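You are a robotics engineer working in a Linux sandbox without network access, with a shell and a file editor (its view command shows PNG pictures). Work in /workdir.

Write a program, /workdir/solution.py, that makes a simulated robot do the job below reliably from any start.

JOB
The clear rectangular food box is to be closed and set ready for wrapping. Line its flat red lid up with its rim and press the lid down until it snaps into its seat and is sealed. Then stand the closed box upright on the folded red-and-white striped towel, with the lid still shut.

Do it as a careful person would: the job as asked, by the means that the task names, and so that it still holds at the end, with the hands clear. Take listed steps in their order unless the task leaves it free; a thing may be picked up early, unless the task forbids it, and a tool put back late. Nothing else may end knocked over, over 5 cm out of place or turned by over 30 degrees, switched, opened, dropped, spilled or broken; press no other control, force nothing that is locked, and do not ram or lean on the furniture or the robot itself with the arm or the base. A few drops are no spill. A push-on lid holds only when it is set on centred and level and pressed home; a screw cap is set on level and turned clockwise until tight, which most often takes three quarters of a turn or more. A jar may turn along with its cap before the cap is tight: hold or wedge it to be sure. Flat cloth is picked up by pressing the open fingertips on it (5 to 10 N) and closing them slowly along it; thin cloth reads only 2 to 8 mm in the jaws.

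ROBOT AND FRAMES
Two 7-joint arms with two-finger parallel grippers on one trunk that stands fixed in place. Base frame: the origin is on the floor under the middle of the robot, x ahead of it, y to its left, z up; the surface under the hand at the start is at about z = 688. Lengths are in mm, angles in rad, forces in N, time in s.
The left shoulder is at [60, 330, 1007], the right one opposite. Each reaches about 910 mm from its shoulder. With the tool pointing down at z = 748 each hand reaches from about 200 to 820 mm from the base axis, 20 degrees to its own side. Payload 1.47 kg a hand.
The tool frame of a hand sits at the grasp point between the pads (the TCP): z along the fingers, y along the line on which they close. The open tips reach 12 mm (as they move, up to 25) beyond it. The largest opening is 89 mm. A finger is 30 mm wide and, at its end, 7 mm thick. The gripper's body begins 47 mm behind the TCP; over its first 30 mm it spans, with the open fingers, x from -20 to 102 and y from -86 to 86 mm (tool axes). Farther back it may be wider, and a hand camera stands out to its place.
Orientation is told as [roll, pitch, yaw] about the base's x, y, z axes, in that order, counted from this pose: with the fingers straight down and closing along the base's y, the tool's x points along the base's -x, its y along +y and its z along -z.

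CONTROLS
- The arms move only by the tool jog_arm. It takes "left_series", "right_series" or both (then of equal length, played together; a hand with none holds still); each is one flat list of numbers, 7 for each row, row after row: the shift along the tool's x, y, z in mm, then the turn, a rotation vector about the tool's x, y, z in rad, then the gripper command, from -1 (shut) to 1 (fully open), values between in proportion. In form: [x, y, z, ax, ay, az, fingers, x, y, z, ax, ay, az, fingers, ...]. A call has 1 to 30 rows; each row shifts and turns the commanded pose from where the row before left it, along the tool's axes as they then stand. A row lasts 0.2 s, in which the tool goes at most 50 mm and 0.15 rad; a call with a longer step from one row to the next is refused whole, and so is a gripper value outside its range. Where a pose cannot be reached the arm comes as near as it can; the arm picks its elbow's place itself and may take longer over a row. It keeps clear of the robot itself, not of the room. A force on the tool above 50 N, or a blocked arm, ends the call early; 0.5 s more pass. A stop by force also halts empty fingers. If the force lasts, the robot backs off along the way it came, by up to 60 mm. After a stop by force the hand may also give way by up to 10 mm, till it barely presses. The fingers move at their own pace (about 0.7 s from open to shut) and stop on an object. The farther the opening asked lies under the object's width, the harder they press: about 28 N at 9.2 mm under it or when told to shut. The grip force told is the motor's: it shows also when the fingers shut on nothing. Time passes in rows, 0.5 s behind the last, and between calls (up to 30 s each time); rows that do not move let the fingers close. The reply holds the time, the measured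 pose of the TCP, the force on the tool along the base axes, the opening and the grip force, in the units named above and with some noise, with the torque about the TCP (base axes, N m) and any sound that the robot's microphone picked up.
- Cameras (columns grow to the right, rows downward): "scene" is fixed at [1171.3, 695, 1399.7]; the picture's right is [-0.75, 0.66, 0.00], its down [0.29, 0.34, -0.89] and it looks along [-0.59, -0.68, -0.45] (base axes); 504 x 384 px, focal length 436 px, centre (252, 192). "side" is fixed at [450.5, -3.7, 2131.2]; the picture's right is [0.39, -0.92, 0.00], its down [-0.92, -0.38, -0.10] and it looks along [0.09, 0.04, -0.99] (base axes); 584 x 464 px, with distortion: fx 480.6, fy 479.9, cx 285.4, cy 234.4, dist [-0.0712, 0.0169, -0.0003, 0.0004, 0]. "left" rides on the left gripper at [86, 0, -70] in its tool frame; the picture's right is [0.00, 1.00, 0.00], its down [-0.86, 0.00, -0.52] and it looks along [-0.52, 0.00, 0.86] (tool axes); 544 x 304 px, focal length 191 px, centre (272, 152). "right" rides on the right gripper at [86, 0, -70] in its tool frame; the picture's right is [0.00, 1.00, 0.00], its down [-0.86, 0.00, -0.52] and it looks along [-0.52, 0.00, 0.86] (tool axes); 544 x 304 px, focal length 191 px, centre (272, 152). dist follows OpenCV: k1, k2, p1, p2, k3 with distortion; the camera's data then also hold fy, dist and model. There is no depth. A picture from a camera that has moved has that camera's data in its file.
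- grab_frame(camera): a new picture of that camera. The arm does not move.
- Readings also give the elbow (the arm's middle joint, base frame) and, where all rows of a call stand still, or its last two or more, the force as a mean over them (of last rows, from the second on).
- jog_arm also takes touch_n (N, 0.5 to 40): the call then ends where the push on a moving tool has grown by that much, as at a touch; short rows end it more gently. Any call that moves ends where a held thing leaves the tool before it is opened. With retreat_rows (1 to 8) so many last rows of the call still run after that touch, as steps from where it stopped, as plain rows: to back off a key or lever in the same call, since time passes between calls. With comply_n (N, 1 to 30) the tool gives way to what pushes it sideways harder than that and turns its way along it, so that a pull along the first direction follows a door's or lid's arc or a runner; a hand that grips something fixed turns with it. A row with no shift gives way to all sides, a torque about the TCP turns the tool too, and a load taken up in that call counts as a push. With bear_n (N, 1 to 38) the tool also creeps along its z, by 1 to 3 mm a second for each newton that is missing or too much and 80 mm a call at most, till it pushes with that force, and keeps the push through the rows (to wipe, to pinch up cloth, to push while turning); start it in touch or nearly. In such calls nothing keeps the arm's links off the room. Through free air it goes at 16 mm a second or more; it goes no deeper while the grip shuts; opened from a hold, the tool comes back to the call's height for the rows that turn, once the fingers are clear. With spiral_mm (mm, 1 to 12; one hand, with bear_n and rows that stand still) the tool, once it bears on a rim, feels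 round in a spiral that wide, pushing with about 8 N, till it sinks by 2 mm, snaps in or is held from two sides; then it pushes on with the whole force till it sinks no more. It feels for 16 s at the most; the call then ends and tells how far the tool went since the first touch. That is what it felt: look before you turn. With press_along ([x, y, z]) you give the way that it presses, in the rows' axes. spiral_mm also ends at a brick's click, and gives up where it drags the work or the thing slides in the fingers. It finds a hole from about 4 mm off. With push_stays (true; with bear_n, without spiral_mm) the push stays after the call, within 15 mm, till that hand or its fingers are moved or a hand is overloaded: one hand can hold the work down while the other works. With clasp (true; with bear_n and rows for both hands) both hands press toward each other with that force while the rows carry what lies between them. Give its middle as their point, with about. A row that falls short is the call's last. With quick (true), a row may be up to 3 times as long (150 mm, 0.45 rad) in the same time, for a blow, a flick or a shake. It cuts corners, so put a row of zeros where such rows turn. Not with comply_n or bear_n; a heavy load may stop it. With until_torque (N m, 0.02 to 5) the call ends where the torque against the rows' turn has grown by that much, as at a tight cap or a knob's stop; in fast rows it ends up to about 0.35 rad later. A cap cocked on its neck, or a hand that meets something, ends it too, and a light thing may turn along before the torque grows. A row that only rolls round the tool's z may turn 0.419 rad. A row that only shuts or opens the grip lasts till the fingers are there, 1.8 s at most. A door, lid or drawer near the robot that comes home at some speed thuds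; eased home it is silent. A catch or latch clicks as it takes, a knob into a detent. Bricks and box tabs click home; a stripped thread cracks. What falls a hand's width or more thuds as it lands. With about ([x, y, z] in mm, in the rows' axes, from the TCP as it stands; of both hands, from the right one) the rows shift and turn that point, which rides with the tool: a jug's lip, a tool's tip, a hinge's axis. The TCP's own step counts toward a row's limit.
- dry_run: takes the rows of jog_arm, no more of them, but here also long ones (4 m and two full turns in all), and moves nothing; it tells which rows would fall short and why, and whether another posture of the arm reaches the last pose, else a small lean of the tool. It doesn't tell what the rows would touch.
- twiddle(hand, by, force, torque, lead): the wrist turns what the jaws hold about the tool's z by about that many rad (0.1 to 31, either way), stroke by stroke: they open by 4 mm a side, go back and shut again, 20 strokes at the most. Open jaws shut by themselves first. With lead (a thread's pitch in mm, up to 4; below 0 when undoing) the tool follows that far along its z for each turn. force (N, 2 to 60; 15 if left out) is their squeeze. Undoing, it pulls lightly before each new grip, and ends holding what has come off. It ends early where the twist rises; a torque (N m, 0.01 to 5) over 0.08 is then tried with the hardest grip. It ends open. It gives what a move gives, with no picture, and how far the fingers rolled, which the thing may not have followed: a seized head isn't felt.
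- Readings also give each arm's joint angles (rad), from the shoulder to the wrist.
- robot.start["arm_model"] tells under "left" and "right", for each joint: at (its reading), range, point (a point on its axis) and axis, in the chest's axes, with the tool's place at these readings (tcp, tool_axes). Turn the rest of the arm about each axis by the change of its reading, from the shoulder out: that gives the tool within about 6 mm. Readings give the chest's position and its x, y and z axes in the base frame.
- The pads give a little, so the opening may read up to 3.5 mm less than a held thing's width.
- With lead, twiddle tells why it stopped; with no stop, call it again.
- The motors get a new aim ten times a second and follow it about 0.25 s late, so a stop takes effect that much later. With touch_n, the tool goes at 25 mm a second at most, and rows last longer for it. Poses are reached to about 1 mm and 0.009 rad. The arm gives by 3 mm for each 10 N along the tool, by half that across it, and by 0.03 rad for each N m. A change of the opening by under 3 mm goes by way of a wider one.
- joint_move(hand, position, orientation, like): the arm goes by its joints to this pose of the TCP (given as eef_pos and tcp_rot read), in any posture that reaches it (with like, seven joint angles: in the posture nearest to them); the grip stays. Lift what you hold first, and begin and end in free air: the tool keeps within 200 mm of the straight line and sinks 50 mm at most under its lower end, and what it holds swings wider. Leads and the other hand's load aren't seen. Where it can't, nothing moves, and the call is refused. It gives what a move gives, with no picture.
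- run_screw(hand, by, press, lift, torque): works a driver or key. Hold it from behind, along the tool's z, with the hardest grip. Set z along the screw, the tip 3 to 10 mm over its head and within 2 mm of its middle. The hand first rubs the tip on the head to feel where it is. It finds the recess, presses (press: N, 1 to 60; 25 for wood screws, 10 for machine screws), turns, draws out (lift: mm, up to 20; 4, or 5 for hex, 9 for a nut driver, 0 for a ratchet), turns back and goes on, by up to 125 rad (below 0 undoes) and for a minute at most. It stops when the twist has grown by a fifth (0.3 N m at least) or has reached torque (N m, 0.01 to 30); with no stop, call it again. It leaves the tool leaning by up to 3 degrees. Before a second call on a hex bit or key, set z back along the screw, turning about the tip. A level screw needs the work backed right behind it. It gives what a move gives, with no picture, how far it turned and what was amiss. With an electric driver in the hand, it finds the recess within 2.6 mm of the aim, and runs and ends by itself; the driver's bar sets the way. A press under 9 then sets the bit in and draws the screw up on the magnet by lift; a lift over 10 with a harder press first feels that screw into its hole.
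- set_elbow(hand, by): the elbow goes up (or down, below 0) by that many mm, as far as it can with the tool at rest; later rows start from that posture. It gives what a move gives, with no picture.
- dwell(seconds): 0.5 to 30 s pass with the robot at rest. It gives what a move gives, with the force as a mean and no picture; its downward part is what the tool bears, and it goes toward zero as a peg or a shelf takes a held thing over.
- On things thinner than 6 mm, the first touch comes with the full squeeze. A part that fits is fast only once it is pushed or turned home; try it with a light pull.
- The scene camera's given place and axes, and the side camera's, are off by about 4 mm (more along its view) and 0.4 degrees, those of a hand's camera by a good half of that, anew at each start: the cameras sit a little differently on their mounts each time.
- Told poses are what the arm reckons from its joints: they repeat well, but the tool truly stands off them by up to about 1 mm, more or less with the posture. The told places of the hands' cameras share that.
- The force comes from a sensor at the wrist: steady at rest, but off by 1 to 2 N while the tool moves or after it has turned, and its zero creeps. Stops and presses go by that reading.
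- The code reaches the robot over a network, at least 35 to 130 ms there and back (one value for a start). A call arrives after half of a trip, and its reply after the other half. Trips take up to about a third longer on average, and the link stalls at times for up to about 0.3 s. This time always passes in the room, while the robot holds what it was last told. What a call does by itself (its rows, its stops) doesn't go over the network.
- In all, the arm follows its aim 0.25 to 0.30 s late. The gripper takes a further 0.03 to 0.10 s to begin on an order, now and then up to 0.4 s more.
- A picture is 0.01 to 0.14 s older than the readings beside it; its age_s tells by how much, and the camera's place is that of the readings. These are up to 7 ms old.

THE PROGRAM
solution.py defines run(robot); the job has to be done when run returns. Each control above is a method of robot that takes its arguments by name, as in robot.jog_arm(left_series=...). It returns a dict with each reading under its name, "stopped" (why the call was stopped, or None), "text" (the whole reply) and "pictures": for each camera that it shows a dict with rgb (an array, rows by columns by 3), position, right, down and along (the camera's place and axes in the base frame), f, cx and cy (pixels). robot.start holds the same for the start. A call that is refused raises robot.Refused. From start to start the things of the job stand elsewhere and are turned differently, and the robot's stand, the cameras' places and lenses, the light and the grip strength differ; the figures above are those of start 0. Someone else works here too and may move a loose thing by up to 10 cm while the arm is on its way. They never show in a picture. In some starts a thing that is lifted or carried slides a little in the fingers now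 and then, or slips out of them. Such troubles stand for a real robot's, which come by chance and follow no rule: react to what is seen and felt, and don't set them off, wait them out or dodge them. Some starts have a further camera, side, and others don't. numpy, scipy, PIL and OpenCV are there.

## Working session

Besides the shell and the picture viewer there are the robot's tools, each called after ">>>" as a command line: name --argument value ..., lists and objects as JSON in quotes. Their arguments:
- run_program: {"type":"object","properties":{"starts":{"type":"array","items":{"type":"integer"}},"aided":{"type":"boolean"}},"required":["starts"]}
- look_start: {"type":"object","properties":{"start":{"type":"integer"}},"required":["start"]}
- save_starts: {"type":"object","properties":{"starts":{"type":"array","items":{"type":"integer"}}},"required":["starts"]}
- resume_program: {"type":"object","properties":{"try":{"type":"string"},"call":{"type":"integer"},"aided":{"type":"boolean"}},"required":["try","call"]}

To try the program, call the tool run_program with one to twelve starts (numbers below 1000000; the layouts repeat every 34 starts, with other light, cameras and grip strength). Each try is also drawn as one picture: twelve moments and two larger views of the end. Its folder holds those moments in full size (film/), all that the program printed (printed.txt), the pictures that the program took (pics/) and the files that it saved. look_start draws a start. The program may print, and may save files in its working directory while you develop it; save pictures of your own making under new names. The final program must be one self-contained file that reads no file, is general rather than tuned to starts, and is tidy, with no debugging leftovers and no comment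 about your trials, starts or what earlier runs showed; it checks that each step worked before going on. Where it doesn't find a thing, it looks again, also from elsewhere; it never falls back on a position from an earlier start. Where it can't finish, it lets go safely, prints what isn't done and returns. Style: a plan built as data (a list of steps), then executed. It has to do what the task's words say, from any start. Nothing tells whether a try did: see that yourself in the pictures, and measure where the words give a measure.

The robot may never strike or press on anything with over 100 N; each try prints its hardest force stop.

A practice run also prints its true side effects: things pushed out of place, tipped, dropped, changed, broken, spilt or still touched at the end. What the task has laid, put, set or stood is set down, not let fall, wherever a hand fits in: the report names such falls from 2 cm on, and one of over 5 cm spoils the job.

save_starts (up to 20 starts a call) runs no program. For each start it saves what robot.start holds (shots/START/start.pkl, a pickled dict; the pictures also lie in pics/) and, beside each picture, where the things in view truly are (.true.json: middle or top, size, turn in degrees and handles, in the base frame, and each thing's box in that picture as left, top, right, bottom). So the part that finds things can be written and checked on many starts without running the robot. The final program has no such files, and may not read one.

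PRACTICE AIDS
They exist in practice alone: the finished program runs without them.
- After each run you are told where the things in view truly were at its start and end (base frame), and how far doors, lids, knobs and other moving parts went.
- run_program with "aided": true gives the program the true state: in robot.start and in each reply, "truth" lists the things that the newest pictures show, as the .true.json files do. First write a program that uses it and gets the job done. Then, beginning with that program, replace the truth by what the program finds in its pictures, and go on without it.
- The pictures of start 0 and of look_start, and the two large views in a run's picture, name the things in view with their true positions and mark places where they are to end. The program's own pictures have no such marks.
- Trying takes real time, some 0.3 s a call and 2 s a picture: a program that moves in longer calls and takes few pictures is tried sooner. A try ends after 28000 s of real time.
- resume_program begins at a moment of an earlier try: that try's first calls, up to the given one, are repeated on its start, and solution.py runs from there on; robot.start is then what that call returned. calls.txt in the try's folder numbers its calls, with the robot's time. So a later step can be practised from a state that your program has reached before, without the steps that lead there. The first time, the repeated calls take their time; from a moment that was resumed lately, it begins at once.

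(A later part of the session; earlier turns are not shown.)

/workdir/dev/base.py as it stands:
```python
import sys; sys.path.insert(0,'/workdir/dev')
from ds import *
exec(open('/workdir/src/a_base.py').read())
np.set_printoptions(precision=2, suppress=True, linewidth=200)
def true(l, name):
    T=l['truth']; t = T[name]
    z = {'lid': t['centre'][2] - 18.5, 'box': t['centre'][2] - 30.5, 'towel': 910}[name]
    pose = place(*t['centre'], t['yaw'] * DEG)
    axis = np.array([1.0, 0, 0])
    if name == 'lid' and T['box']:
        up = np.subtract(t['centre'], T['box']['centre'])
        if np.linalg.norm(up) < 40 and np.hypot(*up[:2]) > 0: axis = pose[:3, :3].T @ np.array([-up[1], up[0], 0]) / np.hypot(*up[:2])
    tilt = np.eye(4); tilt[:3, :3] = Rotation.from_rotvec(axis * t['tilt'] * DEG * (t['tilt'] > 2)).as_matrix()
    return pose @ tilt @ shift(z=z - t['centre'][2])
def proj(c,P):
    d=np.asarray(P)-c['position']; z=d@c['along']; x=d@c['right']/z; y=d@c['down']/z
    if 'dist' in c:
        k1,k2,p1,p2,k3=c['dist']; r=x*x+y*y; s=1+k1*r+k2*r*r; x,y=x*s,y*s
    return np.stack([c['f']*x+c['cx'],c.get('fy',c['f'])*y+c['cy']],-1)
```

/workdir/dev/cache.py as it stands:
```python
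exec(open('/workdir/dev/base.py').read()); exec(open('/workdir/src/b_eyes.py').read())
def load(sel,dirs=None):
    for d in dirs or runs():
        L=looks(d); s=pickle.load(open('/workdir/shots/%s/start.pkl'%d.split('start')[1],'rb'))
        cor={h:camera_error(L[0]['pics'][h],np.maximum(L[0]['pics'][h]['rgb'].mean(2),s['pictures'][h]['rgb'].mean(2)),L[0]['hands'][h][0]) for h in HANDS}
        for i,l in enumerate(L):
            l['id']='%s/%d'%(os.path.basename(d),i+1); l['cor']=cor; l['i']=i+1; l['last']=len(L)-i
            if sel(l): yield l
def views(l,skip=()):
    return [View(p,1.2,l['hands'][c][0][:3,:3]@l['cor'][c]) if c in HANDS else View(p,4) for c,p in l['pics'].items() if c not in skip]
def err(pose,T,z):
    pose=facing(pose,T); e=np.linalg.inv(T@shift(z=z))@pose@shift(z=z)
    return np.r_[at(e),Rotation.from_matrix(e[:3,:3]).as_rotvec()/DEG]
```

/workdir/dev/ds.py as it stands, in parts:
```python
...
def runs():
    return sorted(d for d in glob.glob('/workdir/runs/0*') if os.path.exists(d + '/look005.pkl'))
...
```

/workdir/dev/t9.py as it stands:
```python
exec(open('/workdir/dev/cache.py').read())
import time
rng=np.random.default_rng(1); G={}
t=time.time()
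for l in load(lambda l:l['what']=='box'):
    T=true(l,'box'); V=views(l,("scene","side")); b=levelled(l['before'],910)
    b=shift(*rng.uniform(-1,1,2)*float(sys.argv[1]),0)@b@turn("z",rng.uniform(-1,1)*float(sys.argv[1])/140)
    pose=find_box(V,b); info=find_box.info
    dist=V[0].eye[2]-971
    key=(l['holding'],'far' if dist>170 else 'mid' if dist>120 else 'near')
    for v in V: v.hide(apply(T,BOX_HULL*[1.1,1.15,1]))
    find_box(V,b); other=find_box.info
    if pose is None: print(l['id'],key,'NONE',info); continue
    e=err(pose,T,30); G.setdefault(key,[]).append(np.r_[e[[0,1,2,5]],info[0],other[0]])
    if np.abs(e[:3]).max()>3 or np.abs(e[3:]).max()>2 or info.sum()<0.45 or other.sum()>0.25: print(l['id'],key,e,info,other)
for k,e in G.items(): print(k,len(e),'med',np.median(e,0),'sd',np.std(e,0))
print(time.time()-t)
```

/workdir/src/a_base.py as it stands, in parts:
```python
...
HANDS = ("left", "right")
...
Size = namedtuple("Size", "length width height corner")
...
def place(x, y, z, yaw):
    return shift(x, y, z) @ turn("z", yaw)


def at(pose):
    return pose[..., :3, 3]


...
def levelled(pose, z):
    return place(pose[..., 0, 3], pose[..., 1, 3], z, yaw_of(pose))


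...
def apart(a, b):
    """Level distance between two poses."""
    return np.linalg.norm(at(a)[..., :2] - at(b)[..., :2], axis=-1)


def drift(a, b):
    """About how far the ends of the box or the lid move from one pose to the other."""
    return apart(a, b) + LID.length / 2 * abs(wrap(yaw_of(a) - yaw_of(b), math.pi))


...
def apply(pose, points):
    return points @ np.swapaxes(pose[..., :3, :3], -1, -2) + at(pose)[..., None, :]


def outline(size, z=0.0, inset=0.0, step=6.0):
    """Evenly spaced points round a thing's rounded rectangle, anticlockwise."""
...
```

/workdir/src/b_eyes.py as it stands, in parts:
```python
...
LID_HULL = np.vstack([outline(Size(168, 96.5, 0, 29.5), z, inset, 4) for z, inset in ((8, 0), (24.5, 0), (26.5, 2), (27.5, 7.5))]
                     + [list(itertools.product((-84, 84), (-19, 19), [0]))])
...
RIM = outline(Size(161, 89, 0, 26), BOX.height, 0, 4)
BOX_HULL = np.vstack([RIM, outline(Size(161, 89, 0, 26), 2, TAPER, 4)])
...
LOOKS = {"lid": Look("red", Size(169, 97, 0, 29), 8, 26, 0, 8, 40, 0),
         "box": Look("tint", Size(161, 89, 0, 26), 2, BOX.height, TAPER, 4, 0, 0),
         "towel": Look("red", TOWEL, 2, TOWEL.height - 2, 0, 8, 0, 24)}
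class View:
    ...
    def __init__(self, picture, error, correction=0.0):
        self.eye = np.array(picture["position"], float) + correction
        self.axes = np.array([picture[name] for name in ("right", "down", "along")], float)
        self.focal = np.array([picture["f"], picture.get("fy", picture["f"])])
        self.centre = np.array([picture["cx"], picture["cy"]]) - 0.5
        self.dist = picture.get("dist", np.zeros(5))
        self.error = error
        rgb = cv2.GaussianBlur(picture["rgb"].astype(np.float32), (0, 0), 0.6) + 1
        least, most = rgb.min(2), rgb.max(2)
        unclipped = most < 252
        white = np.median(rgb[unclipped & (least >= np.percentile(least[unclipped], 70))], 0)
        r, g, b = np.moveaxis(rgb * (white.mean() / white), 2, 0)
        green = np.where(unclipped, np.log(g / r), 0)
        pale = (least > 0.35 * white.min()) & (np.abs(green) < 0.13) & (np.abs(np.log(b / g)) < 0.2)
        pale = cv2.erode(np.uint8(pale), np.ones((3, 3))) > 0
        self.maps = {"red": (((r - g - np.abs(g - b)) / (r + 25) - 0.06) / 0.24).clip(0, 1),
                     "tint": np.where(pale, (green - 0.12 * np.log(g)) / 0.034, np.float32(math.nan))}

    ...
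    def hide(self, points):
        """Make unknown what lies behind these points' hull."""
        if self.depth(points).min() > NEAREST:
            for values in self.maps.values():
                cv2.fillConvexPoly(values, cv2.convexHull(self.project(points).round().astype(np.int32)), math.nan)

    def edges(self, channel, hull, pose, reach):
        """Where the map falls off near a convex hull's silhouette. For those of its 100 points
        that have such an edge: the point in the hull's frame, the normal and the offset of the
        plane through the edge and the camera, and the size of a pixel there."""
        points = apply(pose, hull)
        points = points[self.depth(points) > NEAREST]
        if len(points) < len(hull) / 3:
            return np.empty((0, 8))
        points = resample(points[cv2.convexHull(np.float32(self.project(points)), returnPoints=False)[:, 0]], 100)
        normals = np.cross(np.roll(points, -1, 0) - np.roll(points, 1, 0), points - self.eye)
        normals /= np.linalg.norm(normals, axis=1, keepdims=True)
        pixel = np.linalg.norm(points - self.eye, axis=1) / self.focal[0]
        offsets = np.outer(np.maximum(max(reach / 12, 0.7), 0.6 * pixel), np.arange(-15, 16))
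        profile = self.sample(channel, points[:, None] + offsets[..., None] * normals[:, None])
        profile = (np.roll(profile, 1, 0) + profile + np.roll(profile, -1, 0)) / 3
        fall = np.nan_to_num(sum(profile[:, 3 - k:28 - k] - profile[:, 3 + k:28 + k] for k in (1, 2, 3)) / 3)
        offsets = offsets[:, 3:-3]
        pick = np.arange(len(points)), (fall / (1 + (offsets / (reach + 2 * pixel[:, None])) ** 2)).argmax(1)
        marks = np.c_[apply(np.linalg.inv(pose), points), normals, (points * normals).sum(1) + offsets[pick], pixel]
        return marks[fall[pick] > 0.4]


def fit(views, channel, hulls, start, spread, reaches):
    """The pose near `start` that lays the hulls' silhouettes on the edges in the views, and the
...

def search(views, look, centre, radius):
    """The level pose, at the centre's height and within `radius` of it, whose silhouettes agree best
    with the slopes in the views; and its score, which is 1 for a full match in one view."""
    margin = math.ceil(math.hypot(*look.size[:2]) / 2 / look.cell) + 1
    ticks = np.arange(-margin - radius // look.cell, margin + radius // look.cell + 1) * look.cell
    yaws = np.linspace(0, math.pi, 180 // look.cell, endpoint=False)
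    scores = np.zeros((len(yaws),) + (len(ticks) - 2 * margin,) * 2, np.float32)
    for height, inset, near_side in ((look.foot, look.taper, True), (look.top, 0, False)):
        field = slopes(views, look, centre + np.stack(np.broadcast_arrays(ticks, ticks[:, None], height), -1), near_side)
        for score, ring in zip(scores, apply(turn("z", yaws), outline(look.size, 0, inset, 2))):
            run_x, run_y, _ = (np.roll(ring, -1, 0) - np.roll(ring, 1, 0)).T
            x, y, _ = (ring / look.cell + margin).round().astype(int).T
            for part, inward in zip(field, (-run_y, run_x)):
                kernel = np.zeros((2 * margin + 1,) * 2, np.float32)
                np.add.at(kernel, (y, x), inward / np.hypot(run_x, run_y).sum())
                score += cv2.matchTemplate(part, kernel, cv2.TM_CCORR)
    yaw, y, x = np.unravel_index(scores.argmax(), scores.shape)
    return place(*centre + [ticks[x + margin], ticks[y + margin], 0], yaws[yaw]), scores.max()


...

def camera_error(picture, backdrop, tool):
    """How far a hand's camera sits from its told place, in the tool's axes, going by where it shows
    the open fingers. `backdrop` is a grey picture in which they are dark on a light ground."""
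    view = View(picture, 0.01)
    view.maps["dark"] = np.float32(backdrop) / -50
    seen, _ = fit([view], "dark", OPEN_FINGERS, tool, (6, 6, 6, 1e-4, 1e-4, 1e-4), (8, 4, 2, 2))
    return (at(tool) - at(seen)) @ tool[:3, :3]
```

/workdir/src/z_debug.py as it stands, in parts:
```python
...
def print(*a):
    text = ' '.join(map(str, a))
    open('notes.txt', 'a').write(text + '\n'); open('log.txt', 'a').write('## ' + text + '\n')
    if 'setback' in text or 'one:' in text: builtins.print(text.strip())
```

View /workdir/dev/v.png

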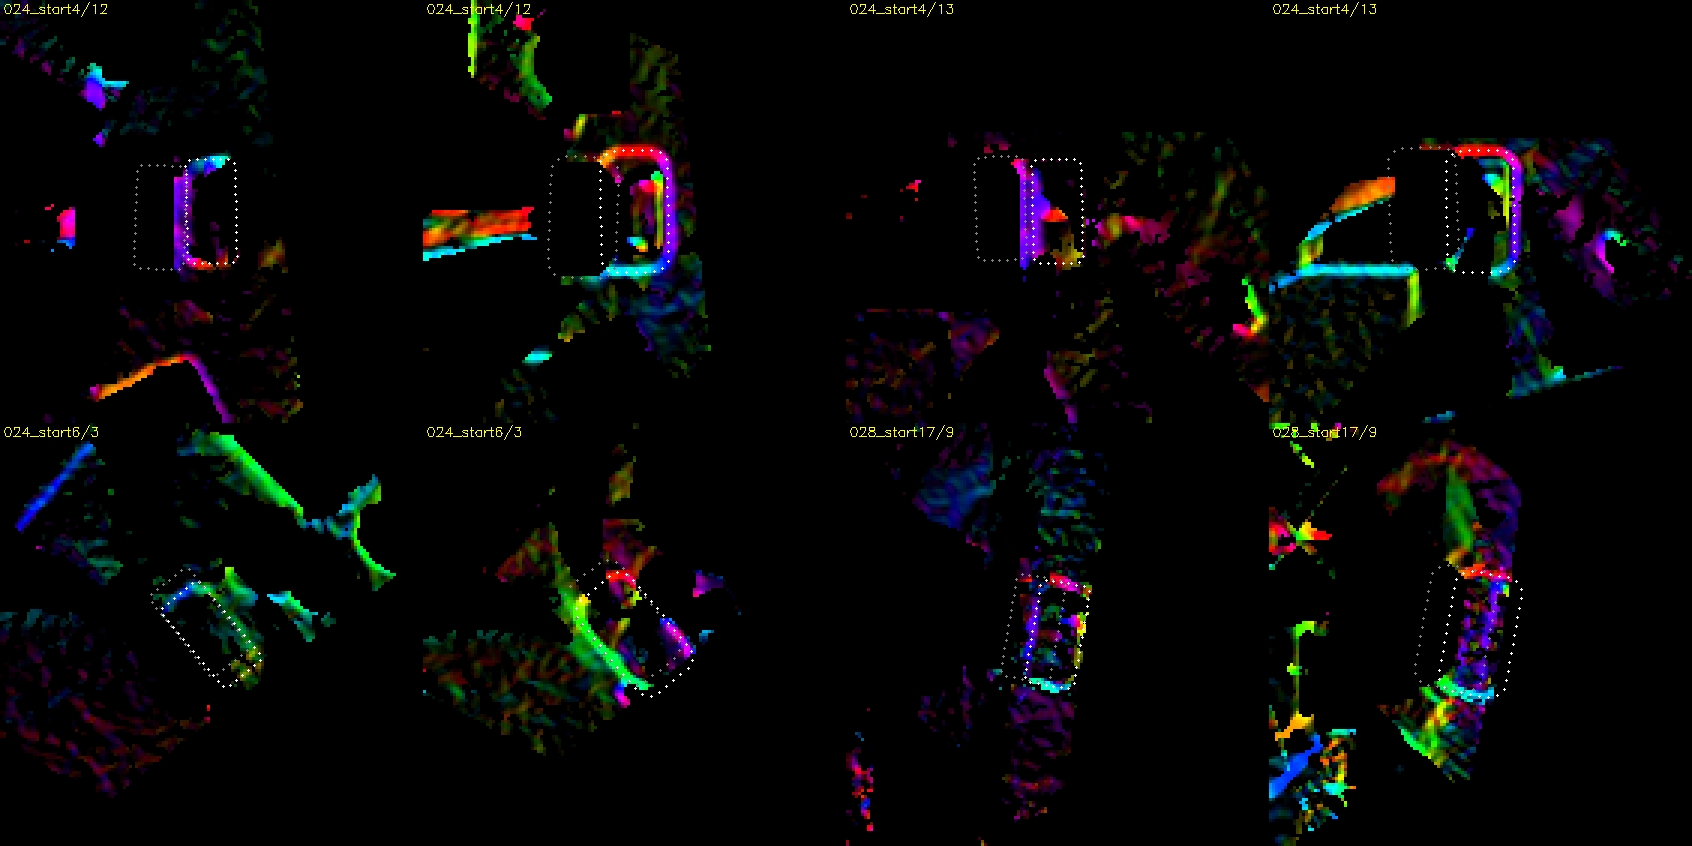

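```bash
cd /workdir && python - <<'E'
s=open('src/b_eyes.py').read()
old=s[s.index("    yaw, y, x = np.unravel_index(scores.argmax()"):s.index("def camera_error")]
new='''    peaks = scores.max(0)
    y, x = np.nonzero(peaks == cv2.dilate(peaks, np.ones((7, 7))))
    y, x = np.array([y, x])[:, np.argsort(-peaks[y, x])[:count]]
    poses = place(centre[0] + ticks[x + margin], centre[1] + ticks[y + margin], centre[2], yaws[scores[:, y, x].argmax(0)])
    return list(zip(peaks[y, x], poses))


def find_lid(views, spot, radius, heights, before=None):
    """The lid's pose, tilt included; None unless some view shows most of its outline."""
    matches = [match for z in heights for match in search(views, LOOKS["lid"], np.r_[spot[:2], z], radius)]
    starts = [pose for _, pose in sorted(matches, key=lambda match: -match[0])[:3]] + ([] if before is None else [before])
    pose, shares = max((fit(views, "red", [LID_HULL], start, (99, 99, 40, 0.1, 0.1, 1), (24, 12, 6, 3)) for start in starts),
                       key=lambda result: result[1].sum())
    find_lid.info = shares
    return pose if shares.max() > 0.55 else None


def find_box(views, centre, radius, before=None):
    """The open box's pose on the counter, and how much of its outline the views show in all.
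    A place that fits hardly better than the one it had before is not believed."""
    starts = [(0.0, pose) for _, pose in search(views, LOOKS["box"], centre, radius, 6)]
    results = []
    for bonus, start in starts + ([] if before is None else [(0.08, before)]):
        pose, shares = fit(views, "tint", [RIM, BOX_HULL], start, (20, 20, 0.5, 1e-3, 1e-3, 0.3), (12, 6, 3, 3))
        results.append((shares.sum() + bonus, pose, shares.sum()))
    find_box.info = np.array([max(results, key=lambda result: result[0])[2]])
    return max(results, key=lambda result: result[0])[1:]


def find_towel(views, lid, centre, radius, before=None):
    """The towel's pose. While too much of it is hidden to tell otherwise, it is where it was."""
    for view in views:
        view.hide(apply(lid, LID_HULL * [1.12, 1.15, 1]))
    (score, pose), = search(views, LOOKS["towel"], centre, radius)
    find_towel.info = np.array([score, 0 if before is None else search(views, LOOKS["towel"], at(before), 0)[0][0]])
    if score > 0.7 and (before is None or score > 1.3 * search(views, LOOKS["towel"], at(before), 0)[0][0]):
        return pose
    return before


'''
s=s.replace(old,new)
s=s.replace('''def search(views, look, centre, radius):
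    """The level pose, at the centre's height and within `radius` of it, whose silhouettes agree best
    with the slopes in the views; and its score, which is 1 for a full match in one view."""''','''def search(views, look, centre, radius, count=1):
    """The level poses, at the centre's height and within `radius` of it, whose silhouettes agree
    best with the slopes in the views, each with its score: 1 for a full match in one view."""''')
open('src/b_eyes.py','w').write(s)
E
sed -i 's/pose=find_box(V,b); info=find_box.info/pose,q=find_box(V,at(b),150,b); info=find_box.info; pose=pose if q>0.3 else None/; s/find_box(V,b); other/find_box(V,at(b),150,b); other/' dev/t9.py; python dev/t9.py 70 | grep -v "'lid', 'near') NONE"
cat > dev/t10.py <<'E'
exec(open('/workdir/dev/cache.py').read())
for l in load(lambda l:l['what']=='survey' and l['i']==1,runs()[2:]):
    out=l['id'].ljust(15)
    for skip in ((),('side',),('side','scene')):
        V=views(l,skip); c=np.array([500,0,0.])
        lid=find_lid(V,c,800,(900,925)); 
        if lid is None: out+='| none'; continue
        c[2]=lid[2,3]; out+='| lid %.1f dz%4.1f'%(drift(lid,true(l,'lid')),c[2]-910)
        T=true(l,'box'); b,q=find_box(V,c,800); out+=' box e%3.0f q%.2f'%(drift(b,T),q)
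        tw=find_towel(V,lid,c,800); to=' tow %s %.2f'%('none' if tw is None else round(apart(tw,true(l,'towel'))),find_towel.info[0])
        for v in V: v.hide(apply(T,BOX_HULL*[1.1,1.1,1]))
        out+=' next %.2f'%find_box(V,c,800)[1]+to
    print(out,flush=True)
E
python dev/t10.py
```

```text
022_start3/5 (None, 'far') [-0.1   0.18  0.57 -0.   -0.    0.52] [0.4] [0.]
022_start3/10 ('lid', 'near') [-0.54  2.23  0.37  0.   -0.   -0.59] [0.58] [0.28]
023_start0/13 ('lid', 'near') [-0.04 -2.65  0.35  0.   -0.   -5.3 ] [0.45] [0.15]
023_start3/5 (None, 'far') [ 0.4   0.57  0.54  0.   -0.    0.45] [0.38] [0.03]
024_start1/3 (None, 'mid') [-3.14 -0.91  0.47  0.    0.   -0.36] [0.82] [0.26]
024_start11/3 (None, 'mid') [-52.9  -16.59   0.48   0.     0.    -0.8 ] [0.9] [0.61]
024_start11/13 ('lid', 'near') [-1.41 14.37  0.3   0.    0.   21.23] [0.35] [0.14]
024_start13/17 ('lid', 'near') [-2.47 -2.8   0.36 -0.   -0.   -1.83] [0.36] [0.]
024_start4/10 ('lid', 'near') [ 0.66 11.68  0.27  0.    0.   17.6 ] [0.31] [0.18]
024_start4/13 (None, 'mid') [ 29.88 156.2    0.5    0.     0.   -89.23] [0.34] [0.34]
024_start4/14 (None, 'near') [-37.97  34.67   0.53   0.    -0.   -89.43] [0.4] [0.]
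024_start6/3 (None, 'mid') NONE [0.29]
028_start11/9 ('lid', 'near') [-0.14  0.68  0.34 -0.   -0.   -0.65] [0.5] [0.27]
028_start13/9 ('lid', 'near') [-0.38 -0.74  0.43  0.   -0.   -1.  ] [0.4] [0.]
028_start15/4 (None, 'near') [-3.02 -1.86  0.4  -0.    0.    0.29] [0.58] [0.08]
028_start15/9 ('lid', 'near') [-2.07 -2.59  0.21 -0.    0.    2.98] [0.5] [0.12]
028_start16/9 ('lid', 'near') [ 2.16  3.83  0.17 -0.   -0.    3.4 ] [0.51] [0.09]
028_start7/12 ('lid', 'near') [-1.14  1.28  0.16  0.    0.   -2.05] [0.47] [0.1]
(None, 'far') 61 med [-0.13  0.01  0.52  0.06  0.92  0.  ] sd [0.57 0.73 0.06 0.33 0.14 0.06]
(None, 'mid') 32 med [-0.18 -0.93  0.5   0.07  0.83  0.1 ] sd [10.78 27.53  0.05 15.53  0.14  0.12]
(None, 'near') 28 med [-0.83 -0.13  0.42  0.26  0.74  0.  ] sd [ 7.15  6.61  0.06 16.64  0.13  0.06]
('lid', 'near') 22 med [ 0.11  0.28  0.33 -0.39  0.52  0.13] sd [1.07 4.12 0.08 5.97 0.11 0.08]
('lid', 'mid') 4 med [-0.17 -0.76  0.46  0.33  0.85  0.  ] sd [0.6  0.67 0.04 0.22 0.04 0.1 ]
32.988818645477295
022_start3/1   | lid 0.9 dz 4.9 box e  5 q2.50 next 0.62 tow 9 2.10| lid 1.0 dz 4.8 box e  5 q1.54 next 0.56 tow 4 1.36| lid 1.2 dz 4.5 box e  5 q0.76 next 0.33 tow none 0.58
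023_start0/1   | lid 0.9 dz 0.7 box e  2 q3.07 next 0.61 tow 4 2.94| lid 0.8 dz 0.5 box e  2 q2.26 next 0.51 tow 4 2.10| lid 1.5 dz 0.5 box e  4 q1.43 next 0.36 tow 4 1.46
023_start18/1  | lid 1.6 dz 2.2 box e  1 q1.67 next 0.60 tow 1 3.11| lid 1.9 dz 2.5 box e  4 q1.07 next 0.47 tow 7 2.32| lid 1.7 dz 2.1 box e 95 q0.56 next 0.28 tow 11 1.50
023_start3/1   | lid 0.7 dz 4.6 box e  5 q2.46 next 0.68 tow 9 2.13| lid 0.8 dz 4.8 box e  5 q1.52 next 0.61 tow 9 1.36| lid 0.8 dz 4.0 box e  5 q0.72 next 0.30 tow none 0.58
024_start1/1   | lid 0.8 dz 1.1 box e  4 q3.10 next 0.55 tow 3 3.13| lid 0.4 dz 0.5 box e  3 q2.21 next 0.46 tow 3 2.22| lid 0.6 dz 0.6 box e  3 q1.48 next 0.33 tow 8 1.58
024_start10/1  | lid 1.7 dz 1.6 box e  3 q2.94 next 0.53 tow 6 3.01| lid 1.6 dz 1.2 box e  3 q1.94 next 0.70 tow 6 2.22| lid 1.7 dz 1.1 box e  3 q1.15 next 0.42 tow 7 1.46
024_start11/1  | lid 2.4 dz 2.1 box e  4 q2.69 next 0.58 tow 2 2.10| lid 1.9 dz 1.2 box e  4 q1.92 next 0.34 tow 2 1.48| lid 2.7 dz 1.8 box e  5 q1.12 next 0.23 tow 9 0.72
024_start12/1  | lid 2.2 dz 0.8 box e  5 q3.16 next 0.71 tow 5 2.74| lid 2.2 dz 0.7 box e  4 q2.30 next 0.42 tow 5 1.89| lid 2.9 dz 0.8 box e  5 q1.50 next 0.41 tow 5 1.19
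024_start13/1  | lid 0.7 dz 3.2 box e  2 q3.10 next 0.50 tow 3 3.11| lid 0.5 dz 2.9 box e  2 q2.09 next 0.46 tow 9 2.21| lid 0.5 dz 3.7 box e  3 q1.38 next 0.41 tow 3 1.60
024_start2/1   | lid 1.7 dz-1.1 box e  2 q2.87 next 0.42 tow 3 3.00| lid 2.0 dz-1.4 box e  4 q1.90 next 0.43 tow 3 2.13| lid 1.4 dz-1.9 box e  3 q1.08 next 0.41 tow 20 1.28
024_start4/1   | lid 1.7 dz 2.1 box e  5 q3.00 next 0.68 tow 3 1.83| lid 2.1 dz 1.3 box e  4 q2.00 next 0.56 tow 3 1.21| lid 2.9 dz 2.5 box e  4 q1.22 next 0.23 tow none 0.50
024_start5/1   | lid 0.7 dz 0.2 box e  1 q2.95 next 0.59 tow 3 3.28| lid 1.1 dz 0.2 box e  2 q2.09 next 0.44 tow 3 2.35| lid 1.5 dz-0.1 box e  3 q1.26 next 0.36 tow 5 1.61
024_start6/1   | lid 1.5 dz-1.5 box e  2 q2.58 next 0.58 tow 4 3.11| lid 1.4 dz-1.8 box e  2 q1.67 next 0.54 tow 8 2.37| lid 1.2 dz-2.2 box e  2 q0.95 next 0.46 tow 8 1.47
024_start8/1   | lid 1.8 dz 3.1 box e  3 q2.90 next 0.36 tow 5 3.32| lid 1.8 dz 2.6 box e  4 q1.96 next 0.30 tow 5 2.38| lid 1.8 dz 2.5 box e  3 q1.23 next 0.33 tow 3 1.68
028_start11/1  | lid 1.8 dz 1.7 box e  3 q2.75 next 0.61 tow 2 2.08| lid 1.2 dz 0.6 box e  4 q2.00 next 0.34 tow 2 1.42| lid 1.9 dz 2.6 box e  5 q1.20 next 0.39 tow none 0.60
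028_start13/1  | lid 0.8 dz 3.5 box e  1 q3.20 next 0.49 tow 3 3.09| lid 0.6 dz 3.9 box e  2 q2.19 next 0.42 tow 9 2.12| lid 0.7 dz 4.3 box e  3 q1.47 next 0.43 tow 9 1.56
028_start14/1  | lid 0.9 dz 1.2 box e  3 q3.25 next 0.64 tow 7 3.16| lid 1.0 dz 0.7 box e  2 q2.34 next 0.46 tow 4 2.21| lid 1.0 dz 0.4 box e  3 q1.53 next 0.49 tow 7 1.45
028_start15/1  | lid 1.0 dz 1.2 box e  3 q3.17 next 0.58 tow 7 3.19| lid 0.8 dz 0.7 box e  3 q2.37 next 0.57 tow 7 2.30| lid 0.7 dz-0.1 box e  2 q1.65 next 0.37 tow 7 1.41
028_start16/1  | lid 2.0 dz-0.6 box e  4 q2.65 next 0.67 tow 7 3.01| lid 2.1 dz-1.1 box e  4 q1.71 next 0.41 tow 11 2.13| lid 1.2 dz-1.4 box e  4 q0.94 next 0.47 tow 7 1.49
028_start17/1  | lid 1.9 dz-0.3 box e  6 q3.12 next 0.75 tow 4 2.99| lid 2.1 dz-0.7 box e  5 q2.21 next 0.51 tow 4 2.23| lid 0.5 dz-1.2 box e  4 q1.44 next 0.42 tow 4 1.53
028_start19/1  | lid 1.2 dz 1.1 box e  2 q3.12 next 0.57 tow 1 3.10| lid 1.3 dz 0.8 box e  2 q2.15 next 0.44 tow 1 2.17| lid 0.7 dz 0.3 box e  1 q1.36 next 0.35 tow 9 1.39
028_start7/1   | lid 2.4 dz-1.1 box e  6 q2.69 next 0.58 tow 8 2.99| lid 2.2 dz-1.3 box e  5 q1.89 next 0.58 tow 6 2.20| lid 2.6 dz-2.4 box e  5 q1.21 next 0.51 tow 6 1.38
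028_start9/1   | lid 1.6 dz 1.7 box e  4 q3.07 next 0.59 tow 5 2.87| lid 1.6 dz 1.3 box e  2 q2.08 next 0.43 tow 13 2.10| lid 1.2 dz 1.5 box e  2 q1.30 next 0.27 tow 10 1.46
```

```bash
cd /workdir && cat > dev/t11.py <<'E'
exec(open('/workdir/dev/cache.py').read())
src=open('/workdir/src/b_eyes.py').read()
LL=[l for l in load(lambda l:l['what']=='box' and l['id']!='024_start11/3',runs()[2:])]
for l in LL: l['pics']={c:p for c,p in l['pics'].items() if c in HANDS}
def ev(k=0.12,step=0.034,thr=0.4,L=161,W=89,C=26,taper=12,zr=61,V=None):
    exec(src.replace('0.12 * np.log(g)) / 0.034','%f * np.log(g)) / %f'%(k,step)).replace('fall[pick] > 0.4','fall[pick] > %f'%thr),globals())
    R=outline(Size(L,W,0,C),zr,0,4); H=np.vstack([R,outline(Size(L,W,0,C),2,taper,4)])
    rng=np.random.default_rng(0); Q=[];F=[];E=[]
    for i,l in enumerate(LL):
        Vs=V[i] if V else views(l); T=levelled(true(l,'box'),910)
        sp=(20,20,.5,1e-3,1e-3,.3)
        p,q=fit(Vs,'tint',[R,H],T@place(*rng.uniform(-4,4,2),0,rng.uniform(-.04,.04)),sp,(12,6,3,3)); Q.append(q.sum()); E.append(err(p,T,30)[[0,1,5]])
        if not V:
            a=rng.uniform(0,6.3); p,q=fit(Vs,'tint',[R,H],T@place(50*math.cos(a),50*math.sin(a),0,0.6),sp,(12,6,3,3))
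            if drift(p,T)>20: F.append(q.sum())
    E=np.array(E)
    return np.mean(np.minimum(E**2,16)*[1,1,2])-4*np.mean(Q),np.percentile(Q,[0,3,10,50]),np.percentile(F or [0],[50,90,100]),np.sqrt((E**2).mean(0)),np.abs(E).max(0)
for kw in (dict(),dict(thr=0.3),dict(thr=0.22),dict(k=0.2,step=0.048,thr=0.3),dict(k=0.2,step=0.048,thr=0.22),dict(k=0.3,step=0.063,thr=0.22)):
    print(kw,*ev(**kw),flush=True)
ev(k=0.16,step=0.04,thr=0.28); V=[views(l) for l in LL]
names='L W C taper zr'.split(); x=np.array([161,89,26,12,61.]); f=lambda x: ev(k=0.16,step=0.04,thr=0.28,V=V,**dict(zip(names,x))); c=f(x); print(*c)
for sc in (1,0.5):
    for j in range(len(x)):
        for sg in (1,-1):
            imp=False
            while True:
                y=x.copy(); y[j]+=sg*sc*(2 if j in(2,3) else 1); c2=f(y)
                if c2[0]<c[0]: x,c=y,c2; imp=True
                else: break
            if imp: break
    print(x,*c,flush=True)
E
python dev/t11.py
```

```text
{} -2.1289755070145615 [0.38 0.44 0.51 0.82] [0.07 0.12 0.19] [1.09 1.08 0.5 ] [3.09 2.76 2.51]
{'thr': 0.3} -2.1878789663787597 [0.4  0.46 0.55 0.84] [0.09 0.14 0.22] [1.09 1.09 0.5 ] [3.09 2.76 2.39]
{'thr': 0.22} -2.163737533931592 [0.41 0.46 0.53 0.85] [0.11 0.17 0.26] [1.1  1.11 0.54] [3.09 3.22 2.33]
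{'k': 0.2, 'step': 0.048, 'thr': 0.3} -0.44428032055264 [0.34 0.37 0.46 0.8 ] [0.08 0.14 0.2 ] [1.43 1.68 1.42] [4.03 6.3  6.2 ]
{'k': 0.2, 'step': 0.048, 'thr': 0.22} -0.48020571684309843 [0.36 0.42 0.49 0.81] [0.1  0.17 0.23] [1.4  1.9  1.35] [4.06 6.83 6.17]
{'k': 0.3, 'step': 0.063, 'thr': 0.22} 1.0382996717272035 [0.28 0.36 0.46 0.72] [0.11 0.18 0.3 ] [1.73 2.56 1.52] [4.86 9.22 5.18]
-1.629967170904533 [0.37 0.44 0.51 0.83] [0. 0. 0.] [1.22 1.27 0.87] [3.2  5.51 4.57]
[162.  91.  28.  12.  62.] -2.086854889166819 [0.26 0.39 0.53 0.83] [0. 0. 0.] [0.89 1.21 0.79] [2.94 7.08 5.73]
[162.  91.  28.  12.  62.] -2.086854889166819 [0.26 0.39 0.53 0.83] [0. 0. 0.] [0.89 1.21 0.79] [2.94 7.08 5.73]
```

```bash
cd /workdir && python - <<'E'
s=open('dev/t11.py').read()
i=s.index('for kw in (dict(),'); j=s.index("    print(kw,")
s=s[:i]+"for kw in (dict(k=0.05,step=0.025,thr=0.35),dict(k=0.08,step=0.029,thr=0.3),dict(k=0.1,step=0.031,thr=0.3),dict(k=0.12,step=0.034,thr=0.3)):\n"+s[j:]
s=s.replace('k=0.16,step=0.04,thr=0.28','k=0.1,step=0.031,thr=0.3')
open('dev/t11.py','w').write(s)
E
python dev/t11.py
```

```text
{'k': 0.05, 'step': 0.025, 'thr': 0.35} -2.4191997615467757 [0.42 0.49 0.55 0.85] [0.09 0.15 0.22] [0.93 0.97 0.49] [2.85 2.74 2.13]
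{'k': 0.08, 'step': 0.029, 'thr': 0.3} -2.3291536907464283 [0.41 0.5  0.54 0.86] [0.1  0.14 0.2 ] [1.01 1.01 0.5 ] [3.3  2.7  2.32]
{'k': 0.1, 'step': 0.031, 'thr': 0.3} -2.2672613118598948 [0.39 0.46 0.54 0.84] [0.09 0.14 0.18] [1.06 1.05 0.49] [3.02 2.79 2.09]
{'k': 0.12, 'step': 0.034, 'thr': 0.3} -2.1878789663787597 [0.4  0.46 0.55 0.84] [0.09 0.14 0.22] [1.09 1.09 0.5 ] [3.09 2.76 2.39]
-2.311651883352836 [0.41 0.49 0.54 0.84] [0. 0. 0.] [1.04 1.03 0.45] [3.05 2.72 1.67]
[162.  90.  28.  12.  59.] -2.561849137563782 [0.41 0.49 0.55 0.84] [0. 0. 0.] [0.83 0.91 0.41] [2.88 2.52 1.25]
[164.  91.  29.  12.  59.] -2.7434582173962148 [0.45 0.5  0.56 0.85] [0. 0. 0.] [0.61 0.78 0.42] [2.23 2.62 1.62]
```

```bash
cd /workdir && cat src/b_eyes.py
```

```text
# ------------------------------------------------------------------------------------------ seeing

LID_HULL = np.vstack([outline(Size(168, 96.5, 0, 29.5), z, inset, 4) for z, inset in ((8, 0), (24.5, 0), (26.5, 2), (27.5, 7.5))]
                     + [list(itertools.product((-84, 84), (-19, 19), [0]))])
TAPER = 12
NEAREST = 20
RIM = outline(Size(161, 89, 0, 26), BOX.height, 0, 4)
BOX_HULL = np.vstack([RIM, outline(Size(161, 89, 0, 26), 2, TAPER, 4)])
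OPEN_FINGERS = [np.array([[x, side * y, z] for x in (-16, 14.5) for y, z in ((45, 11), (51.5, 11), (53.5, -25), (45, -25))])
                for side in (-1, 1)]

# How a thing is looked for: the map that shows it, its outline, the heights of its foot and its
# top, how far the foot is set in, the grain of the search, and the widths of the patches to wipe
# from the map and of the gaps to fill in it.
Look = namedtuple("Look", "channel size foot top taper cell wipe fill")
LOOKS = {"lid": Look("red", Size(169, 97, 0, 29), 8, 26, 0, 8, 40, 0),
         "box": Look("tint", Size(161, 89, 0, 26), 2, BOX.height, TAPER, 4, 0, 0),
         "towel": Look("red", TOWEL, 2, TOWEL.height - 2, 0, 8, 0, 24)}


class View:
    """A picture's camera, and maps of it in which a thing stands about 1 above its surroundings:
    "red" for the lid and the towel, "tint" for the clear box's faint tint. NaN means unknown."""

    def __init__(self, picture, error, correction=0.0):
        self.eye = np.array(picture["position"], float) + correction
        self.axes = np.array([picture[name] for name in ("right", "down", "along")], float)
        self.focal = np.array([picture["f"], picture.get("fy", picture["f"])])
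        self.centre = np.array([picture["cx"], picture["cy"]]) - 0.5
        self.dist = picture.get("dist", np.zeros(5))
        self.error = error
        rgb = cv2.GaussianBlur(picture["rgb"].astype(np.float32), (0, 0), 0.6) + 1
        least, most = rgb.min(2), rgb.max(2)
        unclipped = most < 252
        white = np.median(rgb[unclipped & (least >= np.percentile(least[unclipped], 70))], 0)
        r, g, b = np.moveaxis(rgb * (white.mean() / white), 2, 0)
        green = np.where(unclipped, np.log(g / r), 0)
        pale = (least > 0.35 * white.min()) & (np.abs(green) < 0.13) & (np.abs(np.log(b / g)) < 0.2)
        pale = cv2.erode(np.uint8(pale), np.ones((3, 3))) > 0
        self.maps = {"red": (((r - g - np.abs(g - b)) / (r + 25) - 0.06) / 0.24).clip(0, 1),
                     "tint": np.where(pale, (green - 0.12 * np.log(g)) / 0.034, np.float32(math.nan))}

    def depth(self, points):
        return (points - self.eye) @ self.axes[2]

    def project(self, points):
        x, y, depth = np.moveaxis((points - self.eye) @ self.axes.T, -1, 0)
        x, y = (np.where(depth > NEAREST, value / depth.clip(NEAREST), 9) for value in (x, y))
        k1, k2, p1, p2, k3 = self.dist
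        rr = (x * x + y * y).clip(None, 4)
        scale = 1 + rr * (k1 + rr * (k2 + rr * k3))
        return self.centre + self.focal * np.stack([x * scale + 2 * p1 * x * y + p2 * (rr + 2 * x * x),
                                                    y * scale + 2 * p2 * x * y + p1 * (rr + 2 * y * y)], -1)

    def sample(self, channel, points):
        pixels = self.project(points).astype(np.float32)
        return cv2.remap(self.maps[channel], pixels, None, cv2.INTER_LINEAR, borderValue=math.nan)

    def hide(self, points):
        """Make unknown what lies behind these points' hull."""
        if self.depth(points).min() > NEAREST:
            for values in self.maps.values():
                cv2.fillConvexPoly(values, cv2.convexHull(self.project(points).round().astype(np.int32)), math.nan)

    def edges(self, channel, hull, pose, reach):
        """Where the map falls off near a convex hull's silhouette. For those of its 100 points
        that have such an edge: the point in the hull's frame, the normal and the offset of the
        plane through the edge and the camera, and the size of a pixel there."""
        points = apply(pose, hull)
        points = points[self.depth(points) > NEAREST]
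        if len(points) < len(hull) / 3:
            return np.empty((0, 8))
        points = resample(points[cv2.convexHull(np.float32(self.project(points)), returnPoints=False)[:, 0]], 100)
        normals = np.cross(np.roll(points, -1, 0) - np.roll(points, 1, 0), points - self.eye)
        normals /= np.linalg.norm(normals, axis=1, keepdims=True)
        pixel = np.linalg.norm(points - self.eye, axis=1) / self.focal[0]
        offsets = np.outer(np.maximum(max(reach / 12, 0.7), 0.6 * pixel), np.arange(-15, 16))
        profile = self.sample(channel, points[:, None] + offsets[..., None] * normals[:, None])
        profile = (np.roll(profile, 1, 0) + profile + np.roll(profile, -1, 0)) / 3
        fall = np.nan_to_num(sum(profile[:, 3 - k:28 - k] - profile[:, 3 + k:28 + k] for k in (1, 2, 3)) / 3)
        offsets = offsets[:, 3:-3]
        pick = np.arange(len(points)), (fall / (1 + (offsets / (reach + 2 * pixel[:, None])) ** 2)).argmax(1)
        marks = np.c_[apply(np.linalg.inv(pose), points), normals, (points * normals).sum(1) + offsets[pick], pixel]
        return marks[fall[pick] > 0.4]


def fit(views, channel, hulls, start, spread, reaches):
    """The pose near `start` that lays the hulls' silhouettes on the edges in the views, and the
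    share of them that then fits in each view. `spread` is how far the pose may be off along and
    about the base's axes. Each camera may also be off, by its error."""
    pose, slips = start.copy(), np.zeros((len(views), 3))
    errors = [view.error * math.hypot(1, np.linalg.norm(at(start) - view.eye) / 500) for view in views]
    stiffness = np.r_[spread, np.repeat(errors, 3)] ** -2.0
    for reach in reaches:
        marks = [np.vstack([view.edges(channel, hull, shift(*slip) @ pose, reach) for hull in hulls])
                 for view, slip in zip(views, slips)]
        owner = np.repeat(np.eye(len(views)), [len(part) for part in marks], 0)
        points, normals, levels, pixel = np.split(np.vstack(marks), [3, 6, 7], 1)
        noise = np.hypot(0.6, 0.5 * pixel[:, 0])
        for scale in np.hypot(noise, reach / np.array([[2], [4], [6]])):
            arms = points @ pose[:3, :3].T
            miss = levels[:, 0] - (normals * (arms + at(pose) + owner @ slips)).sum(1)
            slopes = np.c_[normals, np.cross(arms, normals), np.repeat(owner, 3, 1) * np.tile(normals, len(views))]
            pulls = slopes.T * (0.5 * scale / (scale ** 2 + miss ** 2)) ** 2
            turned = Rotation.from_matrix(pose[:3, :3] @ start[:3, :3].T).as_rotvec()
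            gone = np.r_[at(pose) - at(start), turned, slips.ravel()]
            step = np.linalg.solve(pulls @ slopes + np.diag(stiffness), pulls @ miss - stiffness * gone)
            pose[:3, 3] += step[:3]
            pose[:3, :3] = Rotation.from_rotvec(step[3:6]).as_matrix() @ pose[:3, :3]
            slips += step[6:].reshape(-1, 3)
    return pose, (np.abs(miss) < 2 * noise) @ owner / 100 / len(hulls)


def slopes(views, look, plane, near_side):
    """The sum of the views' slopes on a level plane, each of length 1 at the most. A thing's foot
    bounds it on a camera's near side and its top on the far side; only that side's slopes count."""
    total = np.zeros((2,) + plane.shape[:2], np.float32)
    for view in views:
        values = view.sample(look.channel, plane)
        known = np.float32(np.isfinite(values))
        values = np.nan_to_num(values)
        for operation, width in ((cv2.MORPH_OPEN, look.wipe), (cv2.MORPH_CLOSE, look.fill)):
            values = cv2.morphologyEx(values, operation, np.ones((width // look.cell | 1,) * 2))
        values, weight = (cv2.GaussianBlur(part, (0, 0), 1) for part in (values * known, known))
        slope = np.array(np.gradient(values / weight.clip(0.01))[::-1])
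        steepness = np.hypot(*slope)
        x, y, z = np.moveaxis(plane - view.eye, -1, 0)
        near = slope[0] * x + slope[1] * y > -z * steepness * look.taper / (look.top - look.foot)
        total += slope / np.maximum(0.2, steepness) * ((near == near_side) & (weight > 0.8))
    return total



def search(views, look, centre, radius, count=1):
    """The level poses, at the centre's height and within `radius` of it, whose silhouettes agree
    best with the slopes in the views, each with its score: 1 for a full match in one view."""
    margin = math.ceil(math.hypot(*look.size[:2]) / 2 / look.cell) + 1
    ticks = np.arange(-margin - radius // look.cell, margin + radius // look.cell + 1) * look.cell
    yaws = np.linspace(0, math.pi, 180 // look.cell, endpoint=False)
    scores = np.zeros((len(yaws),) + (len(ticks) - 2 * margin,) * 2, np.float32)
    for height, inset, near_side in ((look.foot, look.taper, True), (look.top, 0, False)):
        field = slopes(views, look, centre + np.stack(np.broadcast_arrays(ticks, ticks[:, None], height), -1), near_side)
        for score, ring in zip(scores, apply(turn("z", yaws), outline(look.size, 0, inset, 2))):
            run_x, run_y, _ = (np.roll(ring, -1, 0) - np.roll(ring, 1, 0)).T
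            x, y, _ = (ring / look.cell + margin).round().astype(int).T
            for part, inward in zip(field, (-run_y, run_x)):
                kernel = np.zeros((2 * margin + 1,) * 2, np.float32)
                np.add.at(kernel, (y, x), inward / np.hypot(run_x, run_y).sum())
                score += cv2.matchTemplate(part, kernel, cv2.TM_CCORR)
    peaks = scores.max(0)
    y, x = np.nonzero(peaks == cv2.dilate(peaks, np.ones((7, 7))))
    y, x = np.array([y, x])[:, np.argsort(-peaks[y, x])[:count]]
    poses = place(centre[0] + ticks[x + margin], centre[1] + ticks[y + margin], centre[2], yaws[scores[:, y, x].argmax(0)])
    return list(zip(peaks[y, x], poses))


def find_lid(views, spot, radius, heights, before=None):
    """The lid's pose, tilt included; None unless some view shows most of its outline."""
    matches = [match for z in heights for match in search(views, LOOKS["lid"], np.r_[spot[:2], z], radius)]
    starts = [pose for _, pose in sorted(matches, key=lambda match: -match[0])[:3]] + ([] if before is None else [before])
    pose, shares = max((fit(views, "red", [LID_HULL], start, (99, 99, 40, 0.1, 0.1, 1), (24, 12, 6, 3)) for start in starts),
                       key=lambda result: result[1].sum())
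    find_lid.info = shares
    return pose if shares.max() > 0.55 else None


def find_box(views, centre, radius, before=None):
    """The open box's pose on the counter, and how much of its outline the views show in all.
    A place that fits hardly better than the one it had before is not believed."""
    starts = [(0.0, pose) for _, pose in search(views, LOOKS["box"], centre, radius, 6)]
    results = []
    for bonus, start in starts + ([] if before is None else [(0.08, before)]):
        pose, shares = fit(views, "tint", [RIM, BOX_HULL], start, (20, 20, 0.5, 1e-3, 1e-3, 0.3), (12, 6, 3, 3))
        results.append((shares.sum() + bonus, pose, shares.sum()))
    find_box.info = np.array([max(results, key=lambda result: result[0])[2]])
    return max(results, key=lambda result: result[0])[1:]


def find_towel(views, lid, centre, radius, before=None):
    """The towel's pose. While too much of it is hidden to tell otherwise, it is where it was."""
    for view in views:
        view.hide(apply(lid, LID_HULL * [1.12, 1.15, 1]))
    (score, pose), = search(views, LOOKS["towel"], centre, radius)
    find_towel.info = np.array([score, 0 if before is None else search(views, LOOKS["towel"], at(before), 0)[0][0]])
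    if score > 0.7 and (before is None or score > 1.3 * search(views, LOOKS["towel"], at(before), 0)[0][0]):
        return pose
    return before


def camera_error(picture, backdrop, tool):
    """How far a hand's camera sits from its told place, in the tool's axes, going by where it shows
    the open fingers. `backdrop` is a grey picture in which they are dark on a light ground."""
    view = View(picture, 0.01)
    view.maps["dark"] = np.float32(backdrop) / -50
    seen, _ = fit([view], "dark", OPEN_FINGERS, tool, (6, 6, 6, 1e-4, 1e-4, 1e-4), (8, 4, 2, 2))
    return (at(tool) - at(seen)) @ tool[:3, :3]
```

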